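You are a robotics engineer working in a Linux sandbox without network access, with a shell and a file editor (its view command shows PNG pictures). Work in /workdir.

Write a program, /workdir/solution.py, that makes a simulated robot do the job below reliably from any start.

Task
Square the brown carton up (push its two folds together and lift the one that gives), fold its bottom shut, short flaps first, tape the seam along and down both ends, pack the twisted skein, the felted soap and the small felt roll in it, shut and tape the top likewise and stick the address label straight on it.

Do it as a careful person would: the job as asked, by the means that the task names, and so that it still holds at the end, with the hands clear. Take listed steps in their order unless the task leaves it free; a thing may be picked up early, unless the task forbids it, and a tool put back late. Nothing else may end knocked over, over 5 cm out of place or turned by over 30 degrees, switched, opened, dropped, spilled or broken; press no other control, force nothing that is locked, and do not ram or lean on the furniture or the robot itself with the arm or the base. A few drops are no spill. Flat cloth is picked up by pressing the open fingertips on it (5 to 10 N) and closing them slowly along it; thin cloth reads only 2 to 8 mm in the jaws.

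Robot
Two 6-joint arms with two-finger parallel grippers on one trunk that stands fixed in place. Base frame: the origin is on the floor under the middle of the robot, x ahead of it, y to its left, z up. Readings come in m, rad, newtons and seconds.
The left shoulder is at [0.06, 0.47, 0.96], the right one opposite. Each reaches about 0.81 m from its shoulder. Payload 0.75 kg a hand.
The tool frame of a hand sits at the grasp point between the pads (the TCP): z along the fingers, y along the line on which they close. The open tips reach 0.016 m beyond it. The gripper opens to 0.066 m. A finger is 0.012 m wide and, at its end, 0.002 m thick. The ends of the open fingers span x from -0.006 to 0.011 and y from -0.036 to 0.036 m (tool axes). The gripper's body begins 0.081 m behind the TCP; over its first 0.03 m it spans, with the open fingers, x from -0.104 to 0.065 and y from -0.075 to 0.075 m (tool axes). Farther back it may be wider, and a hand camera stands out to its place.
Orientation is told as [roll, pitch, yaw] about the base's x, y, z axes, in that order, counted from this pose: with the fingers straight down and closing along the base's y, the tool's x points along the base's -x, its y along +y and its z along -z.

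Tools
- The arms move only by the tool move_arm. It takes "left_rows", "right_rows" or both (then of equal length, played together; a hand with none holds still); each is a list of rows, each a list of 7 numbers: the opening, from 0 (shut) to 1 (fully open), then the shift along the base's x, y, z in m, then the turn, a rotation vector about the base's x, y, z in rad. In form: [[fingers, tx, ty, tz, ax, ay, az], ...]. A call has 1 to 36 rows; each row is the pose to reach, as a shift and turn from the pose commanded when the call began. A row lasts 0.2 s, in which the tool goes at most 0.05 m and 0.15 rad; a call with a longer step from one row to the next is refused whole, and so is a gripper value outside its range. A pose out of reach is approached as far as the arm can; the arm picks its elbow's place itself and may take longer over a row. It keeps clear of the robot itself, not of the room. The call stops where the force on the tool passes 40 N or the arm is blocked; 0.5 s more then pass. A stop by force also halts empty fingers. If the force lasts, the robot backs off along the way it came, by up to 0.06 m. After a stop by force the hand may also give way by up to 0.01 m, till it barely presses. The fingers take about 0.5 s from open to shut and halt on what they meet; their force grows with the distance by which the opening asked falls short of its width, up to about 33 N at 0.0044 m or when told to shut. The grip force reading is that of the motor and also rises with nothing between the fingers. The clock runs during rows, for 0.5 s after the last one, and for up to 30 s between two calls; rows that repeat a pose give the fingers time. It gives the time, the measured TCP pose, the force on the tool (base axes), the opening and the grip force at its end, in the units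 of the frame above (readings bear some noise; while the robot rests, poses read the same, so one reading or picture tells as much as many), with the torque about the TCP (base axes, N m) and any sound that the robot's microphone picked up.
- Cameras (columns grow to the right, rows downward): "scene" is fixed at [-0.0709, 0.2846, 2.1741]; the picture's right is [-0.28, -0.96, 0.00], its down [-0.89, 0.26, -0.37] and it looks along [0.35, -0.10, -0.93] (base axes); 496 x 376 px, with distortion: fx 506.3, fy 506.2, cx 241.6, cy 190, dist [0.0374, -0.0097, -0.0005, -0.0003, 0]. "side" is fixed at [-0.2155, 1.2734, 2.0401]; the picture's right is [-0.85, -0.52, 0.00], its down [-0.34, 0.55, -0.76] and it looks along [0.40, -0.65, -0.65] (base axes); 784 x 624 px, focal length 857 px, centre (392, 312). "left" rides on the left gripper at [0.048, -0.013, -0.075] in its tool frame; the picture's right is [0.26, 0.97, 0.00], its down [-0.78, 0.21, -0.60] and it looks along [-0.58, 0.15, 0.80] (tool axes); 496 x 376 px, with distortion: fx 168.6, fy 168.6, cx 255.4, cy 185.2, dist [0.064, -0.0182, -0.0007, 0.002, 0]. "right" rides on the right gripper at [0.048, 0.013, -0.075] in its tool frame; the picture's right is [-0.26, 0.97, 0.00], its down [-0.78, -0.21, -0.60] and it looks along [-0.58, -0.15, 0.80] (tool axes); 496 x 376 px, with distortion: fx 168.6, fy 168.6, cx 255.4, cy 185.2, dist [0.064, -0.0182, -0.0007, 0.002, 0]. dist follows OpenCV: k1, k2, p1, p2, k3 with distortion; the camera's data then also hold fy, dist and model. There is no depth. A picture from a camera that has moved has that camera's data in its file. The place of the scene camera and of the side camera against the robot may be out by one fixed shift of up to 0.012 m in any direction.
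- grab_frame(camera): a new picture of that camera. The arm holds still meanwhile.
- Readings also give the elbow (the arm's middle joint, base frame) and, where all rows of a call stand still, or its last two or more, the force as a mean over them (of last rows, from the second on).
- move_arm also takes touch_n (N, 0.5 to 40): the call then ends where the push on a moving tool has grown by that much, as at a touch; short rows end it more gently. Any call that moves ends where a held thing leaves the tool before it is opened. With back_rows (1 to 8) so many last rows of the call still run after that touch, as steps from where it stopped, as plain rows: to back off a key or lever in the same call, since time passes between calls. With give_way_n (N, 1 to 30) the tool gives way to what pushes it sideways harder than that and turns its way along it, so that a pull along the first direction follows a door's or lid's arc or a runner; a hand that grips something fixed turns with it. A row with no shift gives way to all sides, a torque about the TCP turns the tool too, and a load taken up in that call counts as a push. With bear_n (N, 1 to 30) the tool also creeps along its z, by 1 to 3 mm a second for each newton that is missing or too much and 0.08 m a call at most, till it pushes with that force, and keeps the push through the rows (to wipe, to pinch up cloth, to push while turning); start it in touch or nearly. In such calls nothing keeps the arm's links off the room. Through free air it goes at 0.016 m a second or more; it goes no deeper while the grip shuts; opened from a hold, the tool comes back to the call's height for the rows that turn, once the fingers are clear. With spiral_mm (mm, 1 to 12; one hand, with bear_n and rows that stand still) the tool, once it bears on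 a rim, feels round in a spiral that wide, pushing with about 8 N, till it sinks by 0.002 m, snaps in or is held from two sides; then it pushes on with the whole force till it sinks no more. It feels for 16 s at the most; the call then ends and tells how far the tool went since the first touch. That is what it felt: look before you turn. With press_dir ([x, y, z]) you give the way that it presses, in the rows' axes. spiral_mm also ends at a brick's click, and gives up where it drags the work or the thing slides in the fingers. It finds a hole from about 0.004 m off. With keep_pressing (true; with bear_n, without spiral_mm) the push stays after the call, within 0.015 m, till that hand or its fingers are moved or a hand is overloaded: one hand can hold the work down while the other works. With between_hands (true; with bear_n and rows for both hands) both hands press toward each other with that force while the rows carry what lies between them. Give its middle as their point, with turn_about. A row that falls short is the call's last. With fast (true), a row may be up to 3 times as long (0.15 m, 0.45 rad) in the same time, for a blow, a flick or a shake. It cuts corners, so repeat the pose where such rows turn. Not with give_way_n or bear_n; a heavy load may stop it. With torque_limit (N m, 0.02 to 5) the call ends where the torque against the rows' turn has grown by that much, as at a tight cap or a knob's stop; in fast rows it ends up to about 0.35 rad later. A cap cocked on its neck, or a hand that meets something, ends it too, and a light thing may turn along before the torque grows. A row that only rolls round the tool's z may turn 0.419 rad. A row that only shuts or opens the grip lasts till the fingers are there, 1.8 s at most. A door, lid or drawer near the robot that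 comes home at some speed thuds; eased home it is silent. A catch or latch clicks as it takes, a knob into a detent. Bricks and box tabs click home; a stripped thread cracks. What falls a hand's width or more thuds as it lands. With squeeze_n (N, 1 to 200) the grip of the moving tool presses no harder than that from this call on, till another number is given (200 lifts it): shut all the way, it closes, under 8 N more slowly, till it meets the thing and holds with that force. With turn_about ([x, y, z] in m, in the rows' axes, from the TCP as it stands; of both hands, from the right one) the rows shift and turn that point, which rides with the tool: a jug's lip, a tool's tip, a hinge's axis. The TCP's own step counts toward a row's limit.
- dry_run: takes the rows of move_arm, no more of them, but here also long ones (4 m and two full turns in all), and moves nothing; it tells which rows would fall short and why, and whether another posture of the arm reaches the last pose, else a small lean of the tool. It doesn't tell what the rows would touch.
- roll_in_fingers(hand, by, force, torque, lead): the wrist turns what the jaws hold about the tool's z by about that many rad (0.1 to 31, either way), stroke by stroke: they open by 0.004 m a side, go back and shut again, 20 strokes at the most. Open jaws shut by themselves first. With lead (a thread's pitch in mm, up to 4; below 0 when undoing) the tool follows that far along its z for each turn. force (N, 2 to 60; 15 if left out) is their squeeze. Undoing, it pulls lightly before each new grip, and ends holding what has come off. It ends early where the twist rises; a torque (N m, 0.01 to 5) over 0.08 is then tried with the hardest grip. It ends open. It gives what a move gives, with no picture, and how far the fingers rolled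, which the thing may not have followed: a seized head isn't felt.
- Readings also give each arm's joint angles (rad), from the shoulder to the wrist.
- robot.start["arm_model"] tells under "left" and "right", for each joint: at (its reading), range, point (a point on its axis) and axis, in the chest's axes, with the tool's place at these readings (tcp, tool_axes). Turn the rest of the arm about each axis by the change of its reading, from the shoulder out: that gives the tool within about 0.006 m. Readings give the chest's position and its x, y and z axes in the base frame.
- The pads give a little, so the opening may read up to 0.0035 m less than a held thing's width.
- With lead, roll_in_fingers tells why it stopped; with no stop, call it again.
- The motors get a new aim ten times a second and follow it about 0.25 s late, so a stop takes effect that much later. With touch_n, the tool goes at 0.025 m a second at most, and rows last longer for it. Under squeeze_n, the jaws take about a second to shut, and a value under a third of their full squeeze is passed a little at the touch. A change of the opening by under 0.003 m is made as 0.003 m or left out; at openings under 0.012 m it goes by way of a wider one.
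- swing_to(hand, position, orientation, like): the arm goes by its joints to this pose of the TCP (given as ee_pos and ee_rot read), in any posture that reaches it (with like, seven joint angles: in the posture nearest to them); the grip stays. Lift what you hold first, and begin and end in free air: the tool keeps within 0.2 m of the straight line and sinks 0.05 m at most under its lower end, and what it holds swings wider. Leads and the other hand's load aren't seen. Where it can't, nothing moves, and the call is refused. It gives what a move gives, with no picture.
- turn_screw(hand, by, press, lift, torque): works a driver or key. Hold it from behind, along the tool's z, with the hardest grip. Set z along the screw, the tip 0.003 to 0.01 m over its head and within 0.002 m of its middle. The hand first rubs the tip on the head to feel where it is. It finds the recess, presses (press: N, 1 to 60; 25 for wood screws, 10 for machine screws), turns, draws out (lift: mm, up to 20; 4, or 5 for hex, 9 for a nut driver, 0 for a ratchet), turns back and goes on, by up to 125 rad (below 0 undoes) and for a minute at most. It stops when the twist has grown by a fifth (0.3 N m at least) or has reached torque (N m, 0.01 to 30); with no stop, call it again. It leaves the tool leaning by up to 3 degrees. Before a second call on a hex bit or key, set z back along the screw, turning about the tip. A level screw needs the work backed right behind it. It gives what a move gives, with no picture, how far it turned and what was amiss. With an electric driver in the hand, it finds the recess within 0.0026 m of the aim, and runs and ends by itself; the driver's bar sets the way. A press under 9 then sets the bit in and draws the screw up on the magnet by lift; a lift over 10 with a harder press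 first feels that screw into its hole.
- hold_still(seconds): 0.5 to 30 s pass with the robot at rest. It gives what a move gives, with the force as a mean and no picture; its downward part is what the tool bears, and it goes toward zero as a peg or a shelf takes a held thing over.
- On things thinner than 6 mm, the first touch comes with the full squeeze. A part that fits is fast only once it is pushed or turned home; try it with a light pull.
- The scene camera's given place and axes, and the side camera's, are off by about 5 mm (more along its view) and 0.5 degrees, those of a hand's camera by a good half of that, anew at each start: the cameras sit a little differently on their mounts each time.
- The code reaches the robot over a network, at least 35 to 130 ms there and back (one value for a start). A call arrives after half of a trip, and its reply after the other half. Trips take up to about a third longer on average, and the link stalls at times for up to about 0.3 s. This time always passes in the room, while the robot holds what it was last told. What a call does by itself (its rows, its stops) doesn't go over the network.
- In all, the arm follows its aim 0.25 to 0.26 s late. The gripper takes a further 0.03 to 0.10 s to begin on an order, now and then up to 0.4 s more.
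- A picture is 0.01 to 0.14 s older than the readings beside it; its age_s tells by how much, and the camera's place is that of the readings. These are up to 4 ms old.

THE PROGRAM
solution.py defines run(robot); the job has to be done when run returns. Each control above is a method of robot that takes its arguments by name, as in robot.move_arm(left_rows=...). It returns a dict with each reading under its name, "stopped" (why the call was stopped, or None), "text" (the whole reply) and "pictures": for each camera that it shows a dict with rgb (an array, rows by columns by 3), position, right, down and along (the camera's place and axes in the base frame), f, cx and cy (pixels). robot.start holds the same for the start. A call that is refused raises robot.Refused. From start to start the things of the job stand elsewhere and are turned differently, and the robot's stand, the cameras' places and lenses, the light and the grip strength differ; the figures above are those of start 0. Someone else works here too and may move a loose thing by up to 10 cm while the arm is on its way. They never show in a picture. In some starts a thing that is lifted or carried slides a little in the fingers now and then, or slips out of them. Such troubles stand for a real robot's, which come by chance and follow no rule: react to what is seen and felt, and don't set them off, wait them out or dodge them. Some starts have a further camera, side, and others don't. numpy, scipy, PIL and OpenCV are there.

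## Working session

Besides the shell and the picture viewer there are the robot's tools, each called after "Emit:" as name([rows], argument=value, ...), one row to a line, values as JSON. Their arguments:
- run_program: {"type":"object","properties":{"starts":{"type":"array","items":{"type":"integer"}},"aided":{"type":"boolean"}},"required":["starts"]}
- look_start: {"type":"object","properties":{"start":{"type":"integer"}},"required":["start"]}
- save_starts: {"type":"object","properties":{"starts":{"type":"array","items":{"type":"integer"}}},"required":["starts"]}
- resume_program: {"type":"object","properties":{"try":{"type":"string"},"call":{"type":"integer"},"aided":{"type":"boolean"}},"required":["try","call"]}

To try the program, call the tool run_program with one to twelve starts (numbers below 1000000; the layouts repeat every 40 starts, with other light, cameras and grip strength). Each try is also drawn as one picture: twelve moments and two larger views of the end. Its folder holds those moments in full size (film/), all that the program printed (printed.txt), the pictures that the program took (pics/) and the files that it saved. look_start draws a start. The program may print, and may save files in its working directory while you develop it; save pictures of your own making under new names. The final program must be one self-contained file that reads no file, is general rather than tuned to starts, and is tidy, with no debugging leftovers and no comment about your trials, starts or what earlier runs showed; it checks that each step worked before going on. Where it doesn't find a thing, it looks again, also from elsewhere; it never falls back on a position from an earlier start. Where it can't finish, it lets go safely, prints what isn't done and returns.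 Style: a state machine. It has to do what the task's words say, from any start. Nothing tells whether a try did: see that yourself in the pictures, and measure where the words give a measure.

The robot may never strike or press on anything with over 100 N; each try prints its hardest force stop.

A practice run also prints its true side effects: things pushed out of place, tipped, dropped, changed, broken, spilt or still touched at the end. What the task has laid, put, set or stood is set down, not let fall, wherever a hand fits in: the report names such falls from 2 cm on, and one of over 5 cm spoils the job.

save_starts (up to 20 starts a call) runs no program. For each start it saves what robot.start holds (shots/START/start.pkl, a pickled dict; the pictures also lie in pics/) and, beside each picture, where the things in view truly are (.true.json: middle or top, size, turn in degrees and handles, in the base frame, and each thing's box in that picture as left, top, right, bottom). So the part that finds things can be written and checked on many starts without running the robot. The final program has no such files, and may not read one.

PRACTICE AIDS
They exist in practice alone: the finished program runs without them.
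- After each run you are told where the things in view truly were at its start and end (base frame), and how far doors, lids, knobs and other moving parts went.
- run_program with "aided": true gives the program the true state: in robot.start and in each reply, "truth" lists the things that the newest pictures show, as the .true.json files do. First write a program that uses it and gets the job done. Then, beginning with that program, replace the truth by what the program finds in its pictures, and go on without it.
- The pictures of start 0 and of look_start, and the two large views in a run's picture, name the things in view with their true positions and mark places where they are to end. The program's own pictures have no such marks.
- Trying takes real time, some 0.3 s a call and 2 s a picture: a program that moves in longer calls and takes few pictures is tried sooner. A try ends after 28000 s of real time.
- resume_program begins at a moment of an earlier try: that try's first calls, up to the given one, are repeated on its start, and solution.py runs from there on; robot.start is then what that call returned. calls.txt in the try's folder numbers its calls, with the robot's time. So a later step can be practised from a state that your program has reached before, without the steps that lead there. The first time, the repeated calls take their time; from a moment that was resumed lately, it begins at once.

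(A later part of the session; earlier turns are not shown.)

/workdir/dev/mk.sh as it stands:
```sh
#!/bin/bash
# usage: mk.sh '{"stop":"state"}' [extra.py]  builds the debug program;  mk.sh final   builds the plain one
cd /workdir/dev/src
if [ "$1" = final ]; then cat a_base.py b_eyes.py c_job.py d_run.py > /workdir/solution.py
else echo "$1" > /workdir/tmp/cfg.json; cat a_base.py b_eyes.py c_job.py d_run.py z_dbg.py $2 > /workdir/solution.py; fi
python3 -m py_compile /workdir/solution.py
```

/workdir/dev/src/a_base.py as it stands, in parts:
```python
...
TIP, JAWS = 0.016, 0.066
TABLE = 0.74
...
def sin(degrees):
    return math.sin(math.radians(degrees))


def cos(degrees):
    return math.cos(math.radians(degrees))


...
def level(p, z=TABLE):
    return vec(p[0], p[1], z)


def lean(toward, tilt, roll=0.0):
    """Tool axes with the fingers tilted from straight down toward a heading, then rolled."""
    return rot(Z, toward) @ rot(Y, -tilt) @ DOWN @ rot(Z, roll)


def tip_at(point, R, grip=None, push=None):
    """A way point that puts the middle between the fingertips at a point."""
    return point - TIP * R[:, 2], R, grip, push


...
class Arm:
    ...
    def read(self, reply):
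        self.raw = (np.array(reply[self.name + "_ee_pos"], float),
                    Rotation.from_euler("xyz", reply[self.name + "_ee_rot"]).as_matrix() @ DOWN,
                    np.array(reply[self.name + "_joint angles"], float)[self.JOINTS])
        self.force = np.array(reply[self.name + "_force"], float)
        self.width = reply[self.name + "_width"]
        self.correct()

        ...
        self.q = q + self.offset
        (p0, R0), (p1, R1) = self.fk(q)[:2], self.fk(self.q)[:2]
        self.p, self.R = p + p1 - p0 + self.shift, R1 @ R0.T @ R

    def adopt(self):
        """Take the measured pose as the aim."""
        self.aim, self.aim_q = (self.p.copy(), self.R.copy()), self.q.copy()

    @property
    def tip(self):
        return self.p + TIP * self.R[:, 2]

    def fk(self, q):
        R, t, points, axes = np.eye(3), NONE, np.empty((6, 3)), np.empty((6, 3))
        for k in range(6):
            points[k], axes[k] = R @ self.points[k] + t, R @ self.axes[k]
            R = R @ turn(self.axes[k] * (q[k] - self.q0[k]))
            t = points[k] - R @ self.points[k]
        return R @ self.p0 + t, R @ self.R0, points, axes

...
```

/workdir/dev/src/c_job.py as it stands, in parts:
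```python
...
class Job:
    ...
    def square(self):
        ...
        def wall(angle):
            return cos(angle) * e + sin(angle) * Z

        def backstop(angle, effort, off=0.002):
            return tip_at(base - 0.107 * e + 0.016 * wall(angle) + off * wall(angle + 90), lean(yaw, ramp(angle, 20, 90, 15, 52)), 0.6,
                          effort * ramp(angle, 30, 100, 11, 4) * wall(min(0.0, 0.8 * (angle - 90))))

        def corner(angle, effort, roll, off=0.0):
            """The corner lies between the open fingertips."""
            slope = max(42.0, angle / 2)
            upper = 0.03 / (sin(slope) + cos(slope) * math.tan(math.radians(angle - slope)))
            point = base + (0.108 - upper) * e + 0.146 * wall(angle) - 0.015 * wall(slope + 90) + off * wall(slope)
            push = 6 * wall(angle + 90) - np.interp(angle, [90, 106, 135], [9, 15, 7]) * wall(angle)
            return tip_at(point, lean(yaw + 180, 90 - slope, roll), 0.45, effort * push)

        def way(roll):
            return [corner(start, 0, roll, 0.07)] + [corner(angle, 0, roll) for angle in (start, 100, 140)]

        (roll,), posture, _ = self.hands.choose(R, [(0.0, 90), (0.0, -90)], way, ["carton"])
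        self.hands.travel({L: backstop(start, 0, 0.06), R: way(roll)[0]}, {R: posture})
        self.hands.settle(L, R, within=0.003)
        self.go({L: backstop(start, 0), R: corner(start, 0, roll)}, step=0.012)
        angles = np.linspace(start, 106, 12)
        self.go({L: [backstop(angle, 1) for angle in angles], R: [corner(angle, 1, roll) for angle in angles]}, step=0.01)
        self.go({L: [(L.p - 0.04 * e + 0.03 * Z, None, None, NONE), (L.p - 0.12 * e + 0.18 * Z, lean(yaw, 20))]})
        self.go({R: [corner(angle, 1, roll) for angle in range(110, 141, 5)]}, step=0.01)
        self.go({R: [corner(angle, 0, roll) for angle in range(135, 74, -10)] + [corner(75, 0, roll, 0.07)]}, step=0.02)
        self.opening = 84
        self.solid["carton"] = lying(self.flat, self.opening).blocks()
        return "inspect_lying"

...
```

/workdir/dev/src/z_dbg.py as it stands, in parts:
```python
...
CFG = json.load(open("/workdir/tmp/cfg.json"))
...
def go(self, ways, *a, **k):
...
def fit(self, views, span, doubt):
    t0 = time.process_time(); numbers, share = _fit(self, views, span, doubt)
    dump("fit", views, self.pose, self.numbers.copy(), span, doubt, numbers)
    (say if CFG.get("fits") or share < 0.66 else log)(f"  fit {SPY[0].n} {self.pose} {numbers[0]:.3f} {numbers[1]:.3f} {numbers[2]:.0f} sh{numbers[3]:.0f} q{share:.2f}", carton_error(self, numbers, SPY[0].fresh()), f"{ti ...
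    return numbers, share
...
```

```bash
cd /workdir; for s in 0 5 21; do echo "# $s"; awk '/== lift_fold/{f=1} f' runs/064_start$s/log.txt | grep -v "fit " | head -32 | cut -c1-200; done
```

```text
# 0
== lift_fold 41
 [42 64s travel:442] l [0.438 0.25  0.827] e[ 1  2 -3] r0 F[-6  4  0] w0.0659 r [ 0.431 -0.151  0.831] e[ 0 -3  1] r0 F[-7 -4  1] w0.0659
  flat [  0.433   0.119 -90.069] 0.85 ([0.437, 0.117, 0.742], -90.0)
 [46 66s lift_fold:1077] l [0.437 0.248 0.755] e[-1  0  0] r0 F[ 1 -2  2] w0.04 r [ 0.43  -0.148  0.755] e[-1  0  0] r0 F[1 2 3] w0.0
 [47 67s lift_fold:1079] l [0.436 0.247 0.736] e[-1 -1  2] r0 F[0 0 4] w0.0402 r [ 0.429 -0.149  0.74 ] e[-2 -1  6] r1 F[-14 -12  20] w0.0
 [48 68s lift_fold:1081] l [0.434 0.248 0.738] e[-3  0 -1] r1 F[ 7 -4 -5] w0.04 r [ 0.429 -0.15   0.74 ] e[-2 -1 -3] r1 F[ 2  2 -2] w0.0
 [49 69s creep:370] l [0.437 0.243 0.741] e[-1 -1  1] r1 F[-5  2  2] w0.04 r [ 0.429 -0.142  0.743] e[-2  1  0] r0 F[-5 -5  2] w0.0
 [50 70s creep:370] l [0.437 0.239 0.74 ] e[-1  0  1] r1 F[-4  2  2] w0.04 r [ 0.43  -0.138  0.743] e[-1  1  0] r0 F[-6 -5  2] w0.0
 [51 71s creep:370] l [0.436 0.234 0.739] e[-1  0  0] r0 F[-5  3  2] w0.04 r [ 0.431 -0.134  0.744] e[0 1 1] r0 F[-6 -5  2] w0.0
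 [52 72s creep:370] l [0.437 0.229 0.739] e[ 0 -1  0] r1 F[-6  4  3] w0.04 r [ 0.431 -0.129  0.744] e[0 1 1] r0 F[-6 -4  2] w0.0
 [53 73s lift_fold:1083] l [0.436 0.226 0.74 ] e[-1 -2  0] r0 F[-2  4  4] w0.04 r [ 0.431 -0.126  0.743] e[0 2 0] r0 F[-7 -7  2] w0.0
 [54 75s lift_fold:1085] l [0.436 0.226 0.74 ] e[ 1 -1  0] r1 F[ 3 17  0] w0.04 r [ 0.432 -0.125  0.743] e[1 1 0] r1 F[ -3 -18   3] w0.0
 [55 78s lift_fold:1087] l [0.435 0.225 0.739] e[-1 -1 -1] r1 F[ 5  6 -5] w0.0402 r [ 0.433 -0.106  0.813] e[2 1 1] r0 F[  0 -10  -1] w0.0
 [56 81s lift_fold:1089] l [0.433 0.153 0.744] e[-2 -3 -1] r0 F[1 6 2] w0.04 r [ 0.429 -0.073  0.88 ] e[-3 12 13] r2 F[-5 -7  9] w0.0
 [57 83s lift_fold:1091] l [0.433 0.156 0.743] e[-2  0 -1] r0 F[-1  0  2] w0.04 r [ 0.431 -0.164  0.829] e[ 1 -1 -4] r0 F[ 7  3 -2] w0.0
 [58 84s lift_fold:1095] l [0.435 0.194 0.828] e[ 1 -2 -5] r0 F[ 5 -2 -4] w0.04 r [ 0.431 -0.204  0.915] e[ 0  1 -4] r0 F[ 1  1 -3] w0.0
== inspect_lying 58
 [59 88s travel:442] l [0.321 0.153 0.954] e[-1 -1 -1] r0 F[ 4 -5 -1] w0.0659 r [ 0.323 -0.158  0.955] e[1 1 1] r0 F[5 6 1] w0.0659
== square 62
  choose right [90.0] [ 0.3  0.4  2.   1.2  0.9 -0.5] 0.45
 [63 92s travel:442] l [0.427 0.179 0.8  ] e[ 1 -1 -1] r0 F[-6  3  2] w0.04 r [ 0.417 -0.186  0.86 ] e[-2  0 -1] r0 F[-5 -1  2] w0.03
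 [64 94s square:1124] l [0.427 0.147 0.756] e[1 0 3] r0 F[-6  6  9] w0.0397 r [ 0.42  -0.136  0.814] e[ 0 -2  0] r0 F[-4 -4  3] w0.03
 [65 100s square:1126] l [0.417 0.156 0.758] e[-8 -9  1] r2 F[1 0 2] w0.04 r [ 0.411 -0.015  0.843] e[-11  -5 -30] r4 F[-6 -6  0] w0.03
 [66 102s square:1127] l [0.42  0.283 0.934] e[0 0 1] r0 F[ 1  0 -4] w0.04
 [67 106s square:1128] r [0.423 0.047 0.81 ] e[  0 -10 -20] r2 F[ -9 -12   0] w0.03
 [68 110s square:1129] r [ 0.42  -0.131  0.917] e[ 0 -1 -1] r0 F[ 7  4 -2] w0.03
== inspect_lying 68
 [69 113s travel:442] l [0.315 0.201 0.979] e[1 0 2] r0 F[ 4 -3  1] w0.0659 r [ 0.314 -0.109  0.977] e[ 0  3 -1] r0 F[4 6 1] w0.0659
== square 72
  choose right [90.0] [ 0.4  0.4  2.1  1.3  0.8 -0.6] 0.24
 [73 120s travel:442] l [0.387 0.175 0.804] e[-1 -1  0] r0 F[-4  4  2] w0.04 r [ 0.39  -0.167  0.83 ] e[ 1 -1 -1] r0 F[1 1 2] w0.03
 [74 122s square:1124] l [0.387 0.155 0.749] e[-1  0  0] r0 F[-3  3  3] w0.04 r [ 0.388 -0.114  0.785] e[-2  0  1] r0 F[-5 -3  4] w0.03
# 5
== lift_fold 41
 [42 67s travel:442] l [0.361 0.291 0.829] e[-1  0 -1] r0 F[-5  3  0] w0.0661 r [ 0.453 -0.096  0.831] e[ 1 -1  1] r0 F[-7 -6  1] w0.0661
  flat [  0.393   0.167 -75.887] 0.87 ([0.391, 0.166, 0.742], -76.0)
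 [46 69s lift_fold:1077] l [0.362 0.29  0.756] e[0 0 1] r0 F[ 1 -1  3] w0.04 r [ 0.453 -0.095  0.757] e[1 0 2] r0 F[1 1 3] w0.0
 [47 71s lift_fold:1079] l [0.363 0.29  0.737] e[0 0 3] r0 F[-3  2 15] w0.0394 r [ 0.451 -0.097  0.741] e[-1 -2  7] r1 F[-14 -13  17] w0.0
 [48 72s lift_fold:1081] l [0.361 0.291 0.737] e[-2  0 -2] r1 F[ 3 -2 -5] w0.04 r [ 0.451 -0.097  0.741] e[-1 -2 -3] r1 F[ 6  4 -4] w0.0
 [49 73s creep:370] l [0.364 0.288 0.739] e[ 1  1 -1] r0 F[-4  3  1] w0.04 r [ 0.45  -0.09   0.743] e[-1  1  0] r0 F[-7 -6  2] w0.0
 [50 74s creep:370] l [0.365 0.283 0.738] e[ 0  1 -1] r0 F[-5  4  3] w0.04 r [ 0.449 -0.085  0.744] e[-1  1  0] r0 F[-6 -6  2] w0.0
 [51 75s creep:370] l [0.366 0.278 0.74 ] e[1 1 0] r0 F[-5  3  2] w0.04 r [ 0.448 -0.082  0.744] e[-1  0  0] r0 F[-7 -6  2] w0.0
 [52 76s creep:370] l [0.367 0.274 0.739] e[0 1 0] r0 F[-5  3  2] w0.04 r [ 0.448 -0.078  0.744] e[0 0 0] r0 F[-6 -6  3] w0.0
 [53 77s lift_fold:1083] l [0.367 0.27  0.74 ] e[ 0 -2  0] r0 F[-4  4  2] w0.04 r [ 0.444 -0.072  0.744] e[-4  4  1] r1 F[-7 -8  2] w0.0
 [54 78s lift_fold:1085] l [0.368 0.269 0.74 ] e[1 0 0] r0 F[-8 19  3] w0.04 r [ 0.445 -0.071  0.744] e[2 1 0] r0 F[  3 -17  -1] w0.0
 [55 82s lift_fold:1087] l [0.367 0.268 0.739] e[ 0 -2 -1] r0 F[ 4  6 -5] w0.04 r [ 0.441 -0.052  0.816] e[1 1 1] r0 F[ 2 -9 -2] w0.0
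 [56 86s lift_fold:1089] l [0.394 0.155 0.745] e[ 1 -2  1] r0 F[0 4 2] w0.04 r [ 0.439 -0.064  0.881] e[-6 12 12] r2 F[-5 -8  7] w0.0
 [57 87s lift_fold:1091] l [0.393 0.159 0.743] e[ 0  2 -1] r0 F[-1  2  2] w0.04 r [ 0.463 -0.153  0.833] e[ 0  0 -1] r0 F[ 9  4 -1] w0.0
 [58 89s lift_fold:1095] l [0.383 0.196 0.833] e[-1 -2  0] r0 F[ 5 -2 -4] w0.04 r [ 0.471 -0.191  0.92 ] e[-1  1 -3] r1 F[ 0  0 -4] w0.0
== inspect_lying 58
 [59 93s travel:442] l [0.323 0.161 0.955] e[1 1 0] r0 F[ 1  0 -4] w0.0661 r [ 0.321 -0.152  0.955] e[-1  1  0] r0 F[4 4 0] w0.0658
== square 62
  choose right [90.0] [ 0.3  0.7  1.4  0.9  1.3 -0.4] 0.78
 [63 98s travel:442] l [0.355 0.189 0.798] e[ 0 -1  0] r0 F[0 2 1] w0.04 r [ 0.481 -0.157  0.87 ] e[ 0 -1  0] r0 F[-8 -2  2] w0.0296
 [64 100s square:1124] l [0.367 0.158 0.757] e[0 3 3] r0 F[-8 11 13] w0.04 r [ 0.47  -0.116  0.824] e[ 7 -9  0] r1 F[-7 -9  4] w0.0299
 [65 106s square:1126] l [0.359 0.171 0.755] e[-2  0 -1] r0 F[0 2 2] w0.04 r [0.421 0.016 0.886] e[-1  8 13] r2 F[-3  0 20] w0.0273
 [66 108s square:1127] l [0.315 0.292 0.931] e[0 1 1] r0 F[-1  1 -4] w0.04
 [67 111s square:1128] r [0.42  0.058 0.848] e[ 22 -13  17] r2 F[ -8 -16  23] w0.0296
 [68 116s square:1129] r [ 0.462 -0.106  0.914] e[-1  0 -5] r1 F[ 2  0 -4] w0.0296
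== inspect_lying 68
 [69 119s travel:442] l [0.293 0.215 0.979] e[-1  0  2] r0 F[ 5 -4  1] w0.0661 r [ 0.294 -0.097  0.979] e[1 1 1] r0 F[3 6 1] w0.0658
== stand_up 72
# 21
== lift_fold 41
 [42 64s travel:442] l [0.448 0.214 0.831] e[0 0 1] r0 F[-6  3  0] w0.066 r [ 0.413 -0.182  0.829] e[ 0 -2 -1] r0 F[-6 -4  1] w0.066
  flat [  0.437   0.088 -94.774] 0.88 ([0.436, 0.091, 0.742], -94.0)
 [46 66s lift_fold:1077] l [0.448 0.215 0.756] e[0 1 1] r0 F[2 0 3] w0.04 r [ 0.414 -0.182  0.755] e[ 1 -1  0] r0 F[2 1 2] w0.0
 [47 67s lift_fold:1079] l [0.449 0.215 0.738] e[1 1 4] r0 F[-2  2  9] w0.0392 r [ 0.414 -0.181  0.739] e[ 0 -1  5] r0 F[-5 -6 16] w0.0
 [48 68s lift_fold:1081] l [0.447 0.215 0.738] e[-1  1 -3] r1 F[ 3 -3 -5] w0.04 r [ 0.413 -0.182  0.74 ] e[-1 -1 -2] r0 F[ 5  3 -5] w0.0
 [49 69s creep:370] l [0.447 0.211 0.739] e[-1  1 -1] r0 F[-5  3  2] w0.04 r [ 0.412 -0.176  0.742] e[-2  0 -1] r0 F[-6 -4  2] w0.0
 [50 70s creep:370] l [0.448 0.205 0.741] e[1 0 1] r0 F[-5  4  2] w0.04 r [ 0.413 -0.171  0.743] e[-1  0  0] r0 F[-6 -4  3] w0.0
 [51 71s creep:370] l [0.448 0.201 0.741] e[1 0 1] r0 F[-7  4  2] w0.04 r [ 0.414 -0.168  0.743] e[-1  0  0] r0 F[-5 -4  2] w0.0
 [52 72s creep:370] l [0.447 0.196 0.741] e[1 1 0] r0 F[-7  4  1] w0.04 r [ 0.414 -0.163  0.742] e[-1  0  0] r0 F[-5 -5  3] w0.0
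 [53 73s lift_fold:1083] l [0.445 0.191 0.741] e[-1 -3  0] r0 F[-6  5  1] w0.04 r [ 0.413 -0.158  0.743] e[-2  3  0] r1 F[-6 -5  2] w0.0
 [54 75s lift_fold:1085] l [0.446 0.191 0.742] e[1 0 1] r0 F[-6 21  2] w0.04 r [ 0.414 -0.157  0.743] e[1 1 0] r1 F[ -1 -15   2] w0.0
 [55 78s lift_fold:1087] l [0.445 0.189 0.74 ] e[ 0 -2 -1] r1 F[ 9  6 -1] w0.04 r [ 0.416 -0.139  0.814] e[2 0 1] r0 F[  0 -10  -1] w0.0
 [56 81s lift_fold:1089] l [0.44  0.14  0.745] e[-1 -1 -1] r1 F[1 5 1] w0.04 r [ 0.415 -0.087  0.88 ] e[-4 10 12] r2 F[-4 -8  8] w0.0
 [57 82s lift_fold:1091] l [0.441 0.142 0.744] e[ 0  1 -2] r0 F[2 0 0] w0.04 r [ 0.41  -0.175  0.83 ] e[-1  1 -3] r0 F[ 8  5 -3] w0.0
 [58 84s lift_fold:1095] l [0.443 0.181 0.831] e[-1 -1 -4] r0 F[ 7 -2 -4] w0.04 r [ 0.406 -0.214  0.916] e[-1  1 -3] r0 F[ 0  0 -5] w0.0
== inspect_lying 58
 [59 88s travel:442] l [0.319 0.142 0.955] e[0 0 1] r1 F[ 5 -5  1] w0.066 r [ 0.319 -0.17   0.955] e[0 1 0] r0 F[5 5 0] w0.066
== square 62
  choose right [90.0] [ 0.3  0.3  2.1  1.2  0.8 -0.5] 0.22
 [63 92s travel:442] l [0.441 0.164 0.801] e[0 0 0] r0 F[-6  3  1] w0.04 r [ 0.412 -0.2    0.858] e[-1  0  0] r0 F[-5 -1  2] w0.03
 [64 93s square:1124] l [0.438 0.132 0.753] e[0 0 0] r0 F[-5  5  3] w0.04 r [ 0.415 -0.148  0.812] e[-2  0  0] r0 F[-4 -4  4] w0.03
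 [65 99s square:1126] l [0.432 0.14  0.757] e[ -7 -10   0] r2 F[ 1 -1  2] w0.04 r [ 0.413 -0.03   0.845] e[-12  -6 -28] r4 F[-6 -5  0] w0.03
 [66 102s square:1127] l [0.443 0.268 0.93 ] e[ 1  1 -2] r0 F[ 0  0 -4] w0.04
 [67 105s square:1128] r [0.431 0.033 0.812] e[  0 -10 -19] r2 F[ -9 -10   1] w0.03
 [68 109s square:1129] r [ 0.416 -0.143  0.917] e[ 0  1 -2] r0 F[ 7  4 -2] w0.03
== inspect_lying 68
 [69 112s travel:442] l [0.321 0.187 0.978] e[0 1 0] r0 F[ 5 -5  2] w0.066 r [ 0.32  -0.126  0.978] e[0 0 1] r0 F[ 5  6 -1] w0.066
== make_room 72
== lift_fold 72
 [73 120s travel:442] l [0.429 0.163 0.829] e[-1  0 -1] r0 F[-7  5  0] w0.066 r [ 0.409 -0.233  0.829] e[-1  0 -1] r0 F[-5 -3  0] w0.066
 [77 122s lift_fold:1077] l [0.43  0.162 0.756] e[1 0 1] r0 F[ 1 -1  2] w0.04 r [ 0.41  -0.234  0.755] e[ 0 -1  0] r0 F[1 0 3] w0.0
```

View /workdir/runs/064_start21/film.png

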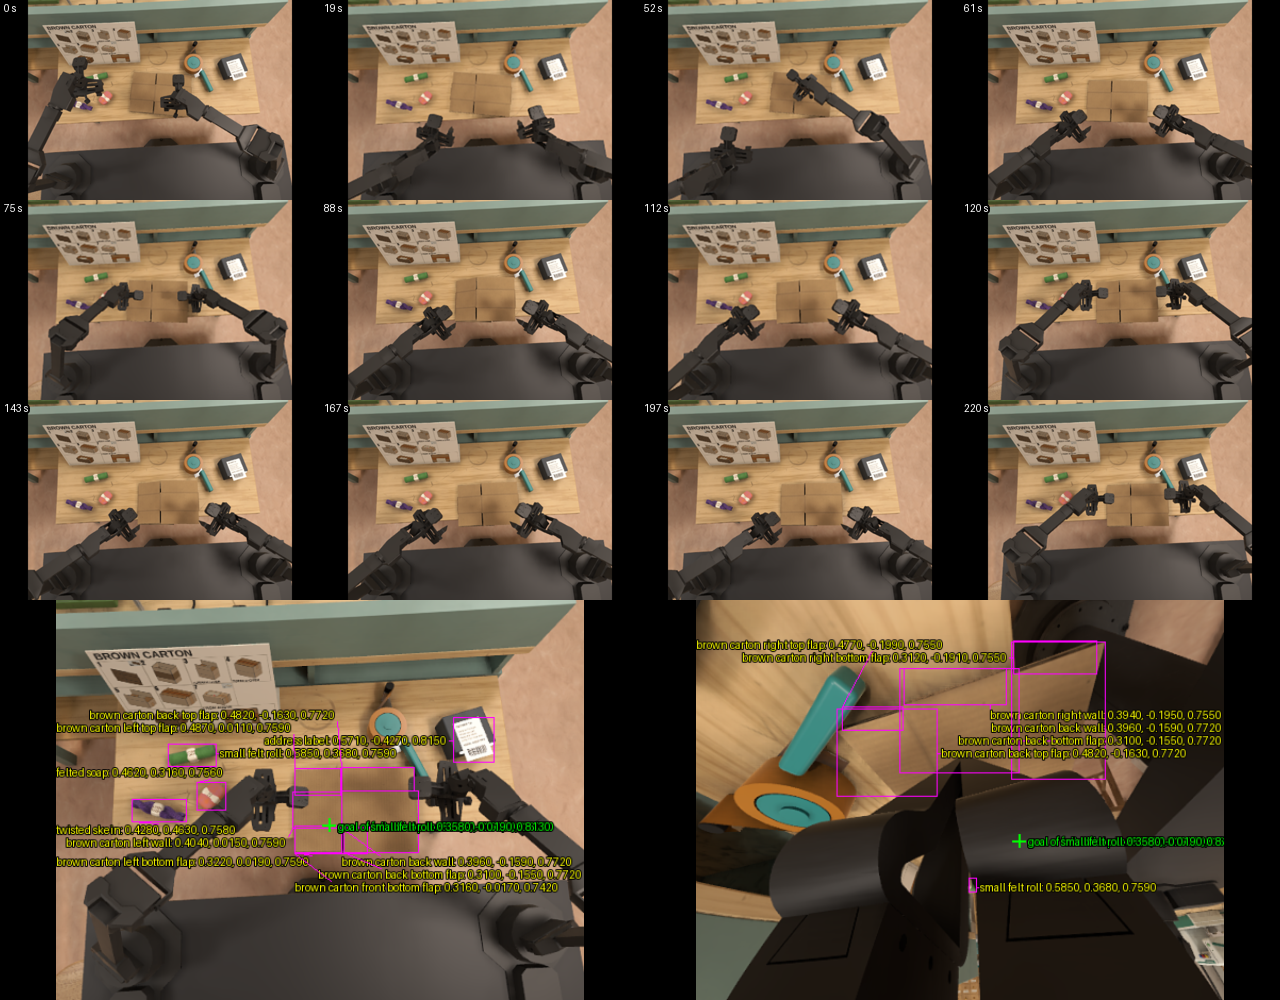

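```bash
cd /workdir/dev/src && python3 - <<'EOF'
s = open('c_job.py').read()
s = s.replace('''        def corner(angle, effort, roll, off=0.0):
            """The corner lies between the open fingertips."""
            slope = max(42.0, angle / 2)
            upper = 0.03 / (sin(slope) + cos(slope) * math.tan(math.radians(angle - slope)))
            point = base + (0.108 - upper) * e + 0.146 * wall(angle) - 0.015 * wall(slope + 90) + off * wall(slope)
            push = 6 * wall(angle + 90) - np.interp(angle, [90, 106, 135], [9, 15, 7]) * wall(angle)
            return tip_at(point, lean(yaw + 180, 90 - slope, roll), 0.45, effort * push)

        def way(roll):
            return [corner(start, 0, roll, 0.07)] + [corner(angle, 0, roll) for angle in (start, 100, 140)]
''', '''        def corner(angle, effort, roll, off=0.0, grip=0.45):
            """The corner lies between the open fingertips."""
            slope = max(42.0, angle / 2)
            upper = 0.03 / (sin(slope) + cos(slope) * math.tan(math.radians(max(0.0, angle - slope))))
            point = base + (0.108 - upper) * e + 0.146 * wall(angle) - grip * JAWS / 2 * wall(slope + 90) + off * wall(slope)
            push = 6 * wall(angle + 90) - np.interp(angle, [90, 106, 135], [9, 15, 7]) * wall(angle)
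            return tip_at(point, lean(yaw + 180, 90 - slope, roll), grip, effort * push)

        def way(roll):
            return [corner(start, 0, roll, 0.07, 0.8)] + [corner(angle, 0, roll) for angle in (start, 100, 140)]
''')
s = s.replace('''        self.go({L: backstop(start, 0), R: corner(start, 0, roll)}, step=0.012)
''', '''        self.go({L: backstop(start, 0), R: [corner(start, 0, roll, 0, grip) for grip in (0.8, 0.7, 0.6, 0.5)]}, step=0.012)
''')
s = s.replace('''    @property
    def middle(self):
        return level(self.numbers, TABLE + self.lift)
''', '')
open('c_job.py', 'w').write(s)
s = open('z_dbg.py').read()
s = s.replace('''(say if CFG.get("fits") or share < 0.66 else log)(f"  fit''', '''(say if (CFG.get("fits") or share < 0.66) and self.pose != "lying" else log)(f"  fit''')
open('z_dbg.py', 'w').write(s)
EOF
cd /workdir; dev/mk.sh '{"fits":1,"stop":"take_gun"}'
```

```text
(no output)
```

Emit:
resume_program(try="064_start0", call=62, aided=true)

```text
start 0: the program ran to its end; ended at 259 s after 68 calls; force stops 1, the hardest at 40 N; side effects: none; picture: runs/065_start0/film.png
truly, at the start (base frame, m): brown carton middle [0.495, 0.122, 0.742], turned -85.0 degrees; twisted skein middle [0.518, 0.536, 0.758], turned 175.0 degrees; brown carton inside top [0.451, 0.119, 0.813], turned -85.0 degrees; felted soap middle [0.387, 0.399, 0.756], turned 102.0 degrees; small felt roll middle [0.474, 0.335, 0.759], turned -74.0 degrees; address label middle [0.499, -0.385, 0.815], turned -81.0 degrees; leaflet middle [0.709, 0.42, 0.887], turned -88.0 degrees; brown carton left bottom flap middle [0.41, 0.15, 0.748], turned to 0.0 degrees (shut 90.0, open 0.0); brown carton left wall middle [0.492, 0.157, 0.748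], turned to 2.0 degrees (shut 90.0, open 0.0); brown carton back bottom flap middle [0.421, -0.024, 0.751], turned to 0.0 degrees (shut 90.0, open 0.0); brown carton left top flap middle [0.574, 0.164, 0.748], turned to 0.0 degrees (shut 90.0, open 0.0); brown carton front bottom flap middle [0.409, 0.115, 0.742], turned to 0.0 degrees (shut 90.0, open 0.0); brown carton front top flap middle [0.581, 0.13, 0.742], turned to 0.0 degrees (shut 90.0, open 0.0); brown carton back wall middle [0.507, -0.017, 0.751], turned to 178.0 degrees (shut 90.0, open 0.0); teal tape gun middle [0.531, -0.195, 0.769], turned -3.0 degrees; brown carton back top flap middle [0.593, -0.01, 0.751], turned to 0.0 degrees (shut 90.0, open 0.0)
truly, at the end (base frame, m): brown carton middle [0.439, 0.286, 0.742], turned -108.0 degrees; twisted skein middle [0.518, 0.536, 0.758], turned 175.0 degrees; brown carton inside top [0.396, 0.3, 0.813], turned -108.0 degrees; felted soap middle [0.407, 0.447, 0.756], turned 72.0 degrees; small felt roll middle [0.486, 0.441, 0.759], turned -62.0 degrees; address label middle [0.491, -0.367, 0.815], turned -71.0 degrees; label feeder middle [0.516, -0.359, 0.777], turned -71.0 degrees; teal tape gun middle [0.531, -0.195, 0.769], turned -3.0 degrees; brown carton back top flap middle [0.479, 0.128, 0.768], turned to 0.0 degrees (shut 90.0, open 0.0); brown carton back wall middle [0.396, 0.155, 0.768], turned to 170.6 degrees (shut 90.0, open 0.0); brown carton front top flap middle [0.521, 0.26, 0.742], turned to 0.0 degrees (shut 90.0, open 0.0); brown carton left top flap middle [0.528, 0.296, 0.757], turned to 0.0 degrees (shut 90.0, open 0.0); brown carton back bottom flap middle [0.314, 0.181, 0.768], turned to 0.0 degrees (shut 90.0, open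 0.0); brown carton left wall middle [0.45, 0.321, 0.757], turned to 9.4 degrees (shut 90.0, open 0.0); brown carton right bottom flap middle [0.307, 0.145, 0.753], turned to -0.1 degrees (shut 90.0, open 0.0); brown carton front bottom flap middle [0.356, 0.313, 0.742], turned to 0.0 degrees (shut 90.0, open 0.0)
truly, parts that move: brown carton left bottom flap turns from 90 (shut) to 0 (open) degrees: 0 at the start, 0 to 0.1 on the way, 0.1 at the end; brown carton left wall turns from 90 (shut) to 0 (open) degrees: 2 at the start, 2 to 86 on the way, 9.4 at the end; brown carton back bottom flap turns from 90 (shut) to 0 (open) degrees: 0 at the start, 0 to 0 on the way, 0 at the end; brown carton left top flap turns from 90 (shut) to 0 (open) degrees: 0 at the start, 0 to 0 on the way, 0 at the end; brown carton front bottom flap turns from 90 (shut) to 0 (open) degrees: 0 at the start, 0 to 0 on the way, 0 at the end; brown carton front top flap turns from 90 (shut) to 0 (open) degrees: 0 at the start, 0 to 0 on the way, 0 at the end; brown carton back wall turns from 90 (shut) to 0 (open) degrees: 178 at the start, 94 to 178 on the way, 170.6 at the end; brown carton back top flap turns from 90 (shut) to 0 (open) degrees: 0 at the start, 0 to 0 on the way, 0 at the end
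resumed 064_start0/state062.key square 0.004
  STOP 65 square:1126 stopped in row 8 (right hand): the held thing left the tool; the commanded pose is now the measured one
  REACH square:1124 left short 0.192 to [ 0.504 -0.006  0.791] q [ 0.73  1.23  0.43  0.31  1.25 -1.04]
  REACH square:1126 left short 0.192 to [ 0.547 -0.036  0.863] q [ 0.6   1.23  0.43  0.93  1.07 -1.45]
  REACH square:1127 left short 0.066 to [ 0.528 -0.024  0.831] q [ 0.6   1.19  0.59  0.93  1.08 -1.47]
  STOP 106 square:1127 stopped in row 3 (left hand): the force on the tool passed its limit at 40 N (the readings are from after the 
  choose left [-0.03, -47.787, 12.0] [ 0.8  1.2  0.4 -0.   1.3  0. ] 30.88
  REACH square:1124 left short 0.223 to [0.506 0.015 0.789] q [ 0.7   1.23  0.43  0.32  1.33 -1.24]
  REACH square:1126 left short 0.223 to [ 0.535 -0.007  0.859] q [ 0.56  1.23  0.43  0.94  1.24 -1.58]
  REACH square:1127 left short 0.065 to [0.506 0.12  1.025] q [ 0.55  0.82  0.43  0.35  1.79 -1.24]
square@62 inspect_lying@68 make_room@72 inspect_lying@78 make_room@82 inspect_lying@86 make_room@90 lift_fold@90 inspect_lying@94 square@98 inspect_lying@108 make_room@112 inspect_lying@116 square@120 inspect_lying@130 -> inspect_lying
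```

```bash
cd /workdir; cat runs/065_start0/log.txt | cut -c1-190 | head -60
```

```text
== square 62
  choose right [90.0] [ 0.3  0.4  2.   1.2  0.9 -0.5] 0.45
 [63 92s travel:442] l [0.427 0.179 0.8  ] e[ 1 -1  0] r0 F[-5  3  2] w0.04 r [ 0.417 -0.2    0.851] e[-1  0 -1] r0 F[-5 -1  2] w0.0529
 [64 94s square:1124] l [0.425 0.145 0.753] e[-1 -2  1] r0 F[-4  3  3] w0.04 r [ 0.417 -0.143  0.811] e[-2 -1 -2] r0 F[ 0  0 -4] w0.0327
 [65 97s square:1126] l [0.422 0.146 0.753] e[0 0 0] r0 F[-3  2  8] w0.04 r [ 0.414 -0.122  0.832] e[0 0 0] r0 F[ 0 -1  0] w0.0321
  STOP 65 square:1126 stopped in row 8 (right hand): the held thing left the tool; the commanded pose is now the measured one
 [66 99s square:1127] l [0.427 0.268 0.942] e[ 2  1 10] r1 F[ 1 -1 -4] w0.04
 [67 105s square:1128] r [0.432 0.052 0.829] e[ 8 -6 -2] r0 F[ -7 -12   6] w0.0338
 [68 109s square:1129] r [ 0.424 -0.128  0.924] e[4 2 5] r1 F[ 6  4 -2] w0.0308
== inspect_lying 68
 [69 112s travel:442] l [0.318 0.199 0.986] e[ 3 -2  8] r1 F[ 3 -3  0] w0.0659 r [ 0.317 -0.109  0.985] e[3 3 7] r1 F[4 5 0] w0.0659
  fit 72 lying 0.437 0.074 -85 sh-5 q0.33 ? ? ? -3,15,-13@2/-0 1s
  fit 72 lying 0.436 0.096 -85 sh-15 q0.36 ? ? ? -2,13,-27@-2/0 1s
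  fit 72 lying 0.410 0.078 -88 sh-31 q0.42 ? ? ? -28,15,-20@6/0 1s
  fit 72 lying 0.553 0.104 -91 sh-2 q0.37 ? ? ? 16,11,-30@5/0 1s
  fit 72 lying 0.414 0.103 -90 sh-45 q0.47 ? ? ? ? 1s
  fit 72 lying 0.428 -0.085 -90 sh-58 q0.41 ? ? ? ? 1s
  fit 72 lying 0.435 -0.042 -89 sh-78 q0.54 ? ? ? ? 1s
  flat [  0.441   0.026 -90.736] 0.48 ([0.438, 0.234, 0.742], -91.0)
== make_room 72
  choose left [0.02, -50.976, 6.0] [ 0.9  0.9  0.8 -0.   1.2  0. ] 0.50
  choose right [0.07, 48.806, 6.0] [ 0.9  0.8  1.1 -0.   1.1  0. ] 0.17
  choose right [0.07, 48.806, 6.0] [ 0.9  0.8  1.1 -0.   1.1  0. ] 0.17
 [73 121s travel:442] r [ 0.434 -0.041  0.812] e[-1  0  5] r1 F[-7 -8  1] w0.0659
  fit 76 lying 0.435 -0.043 -89 sh-79 q0.50 ? ? ? ? 1s
  flat [  0.468   0.034 -86.365] 0.46 ([0.438, 0.234, 0.742], -91.0)
  fit 76 lying 0.433 -0.009 -91 sh-61 q0.44 ? ? 2,0,42@2/0 -6,-6,24@7/-0 1s
  fit 76 lying 0.437 -0.042 -90 sh-79 q0.49 ? ? ? ? 1s
  fit 76 lying 0.419 0.025 -83 sh-47 q0.46 ? ? ? -26,10,10@-2/-0 1s
  fit 76 lying 0.434 -0.062 -80 sh-30 q0.44 ? ? ? ? 1s
  fit 76 lying 0.441 -0.067 -85 sh-20 q0.42 ? ? ? ? 1s
  fit 76 lying 0.515 0.095 -88 sh1 q0.38 ? ? ? -23,-5,-30@1/0 1s
 [77 130s make_room:1050] r [0.348 0.025 0.74 ] e[-17   5  -7] r2 F[-2 -5  2] w0.0659
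 [78 131s make_room:1051] r [0.349 0.025 0.816] e[ 1  0 -4] r1 F[ 0  1 -3] w0.0659
== inspect_lying 78
 [79 135s travel:442] l [0.258 0.178 0.924] e[2 1 2] r0 F[0 0 3] w0.0659 r [ 0.257 -0.135  0.923] e[1 1 1] r1 F[2 6 0] w0.0659
  fit 82 lying 0.350 0.022 -107 sh-79 q0.38 ? ? ? ? 1s
  flat [  0.445   0.065 -96.049] 0.50 ([0.439, 0.286, 0.742], -108.0)
  fit 82 lying 0.402 -0.020 -102 sh-59 q0.44 ? ? ? ? 1s
  fit 82 lying 0.416 -0.001 -107 sh-81 q0.46 ? ? ? ? 1s
  fit 82 lying 0.442 0.091 -110 sh-48 q0.48 ? ? ? -33,19,-3@3/0 1s
  fit 82 lying 0.385 0.117 -102 sh-31 q0.43 ? ? ? -5,-6,-16@4/0 1s
  fit 82 lying 0.440 0.126 -106 sh-14 q0.48 ? ? ? ? 1s
  fit 82 lying 0.439 0.141 -105 sh-5 q0.47 ? ? ? ? 1s
== make_room 82
  choose left [0.07, -51.446, 12.0] [ 0.9  0.9  0.9 -0.   1.1  0. ] 0.30
  choose right [0.07, 50.941, 12.0] [ 0.9  0.9  1.  -0.   1.1  0. ] 0.30
  choose right [0.07, 50.941, 12.0] [ 0.9  0.9  1.  -0.   1.1  0. ] 0.30
 [83 145s travel:442] r [ 0.439 -0.004  0.808] e[1 0 1] r0 F[-8 -9  0] w0.0659
  flat [   0.447    0.052 -100.713] 0.44 ([0.439, 0.286, 0.742], -108.0)
  fit 86 lying 0.439 -0.015 -101 sh-74 q0.45 ? ? ? ? 1s
  fit 86 lying 0.414 -0.034 -112 sh-61 q0.40 ? ? ? ? 1s
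  flat [   0.422   -0.07  -106.335] 0.49 ([0.439, 0.286, 0.742], -108.0)
  fit 86 lying 0.460 -0.084 -70 sh-45 q0.49 ? ? ? ? 1s
  fit 86 lying 0.449 -0.069 -70 sh-30 q0.52 ? ? ? ? 1s
  fit 86 lying 0.439 -0.058 -95 sh-14 q0.47 ? ? ? ? 1s
  fit 86 lying 0.438 0.138 -107 sh-5 q0.48 ? ? ? ? 1s
== inspect_lying 86
 [87 154s travel:442] l [0.339 0.088 0.972] e[0 0 3] r0 F[-4  5 -1] w0.0659 r [ 0.339 -0.224  0.969] e[0 0 1] r0 F[5 3 1] w0.0659
  fit 90 lying 0.465 -0.085 -73 sh-29 q0.48 ? ? ? ? 1s
```

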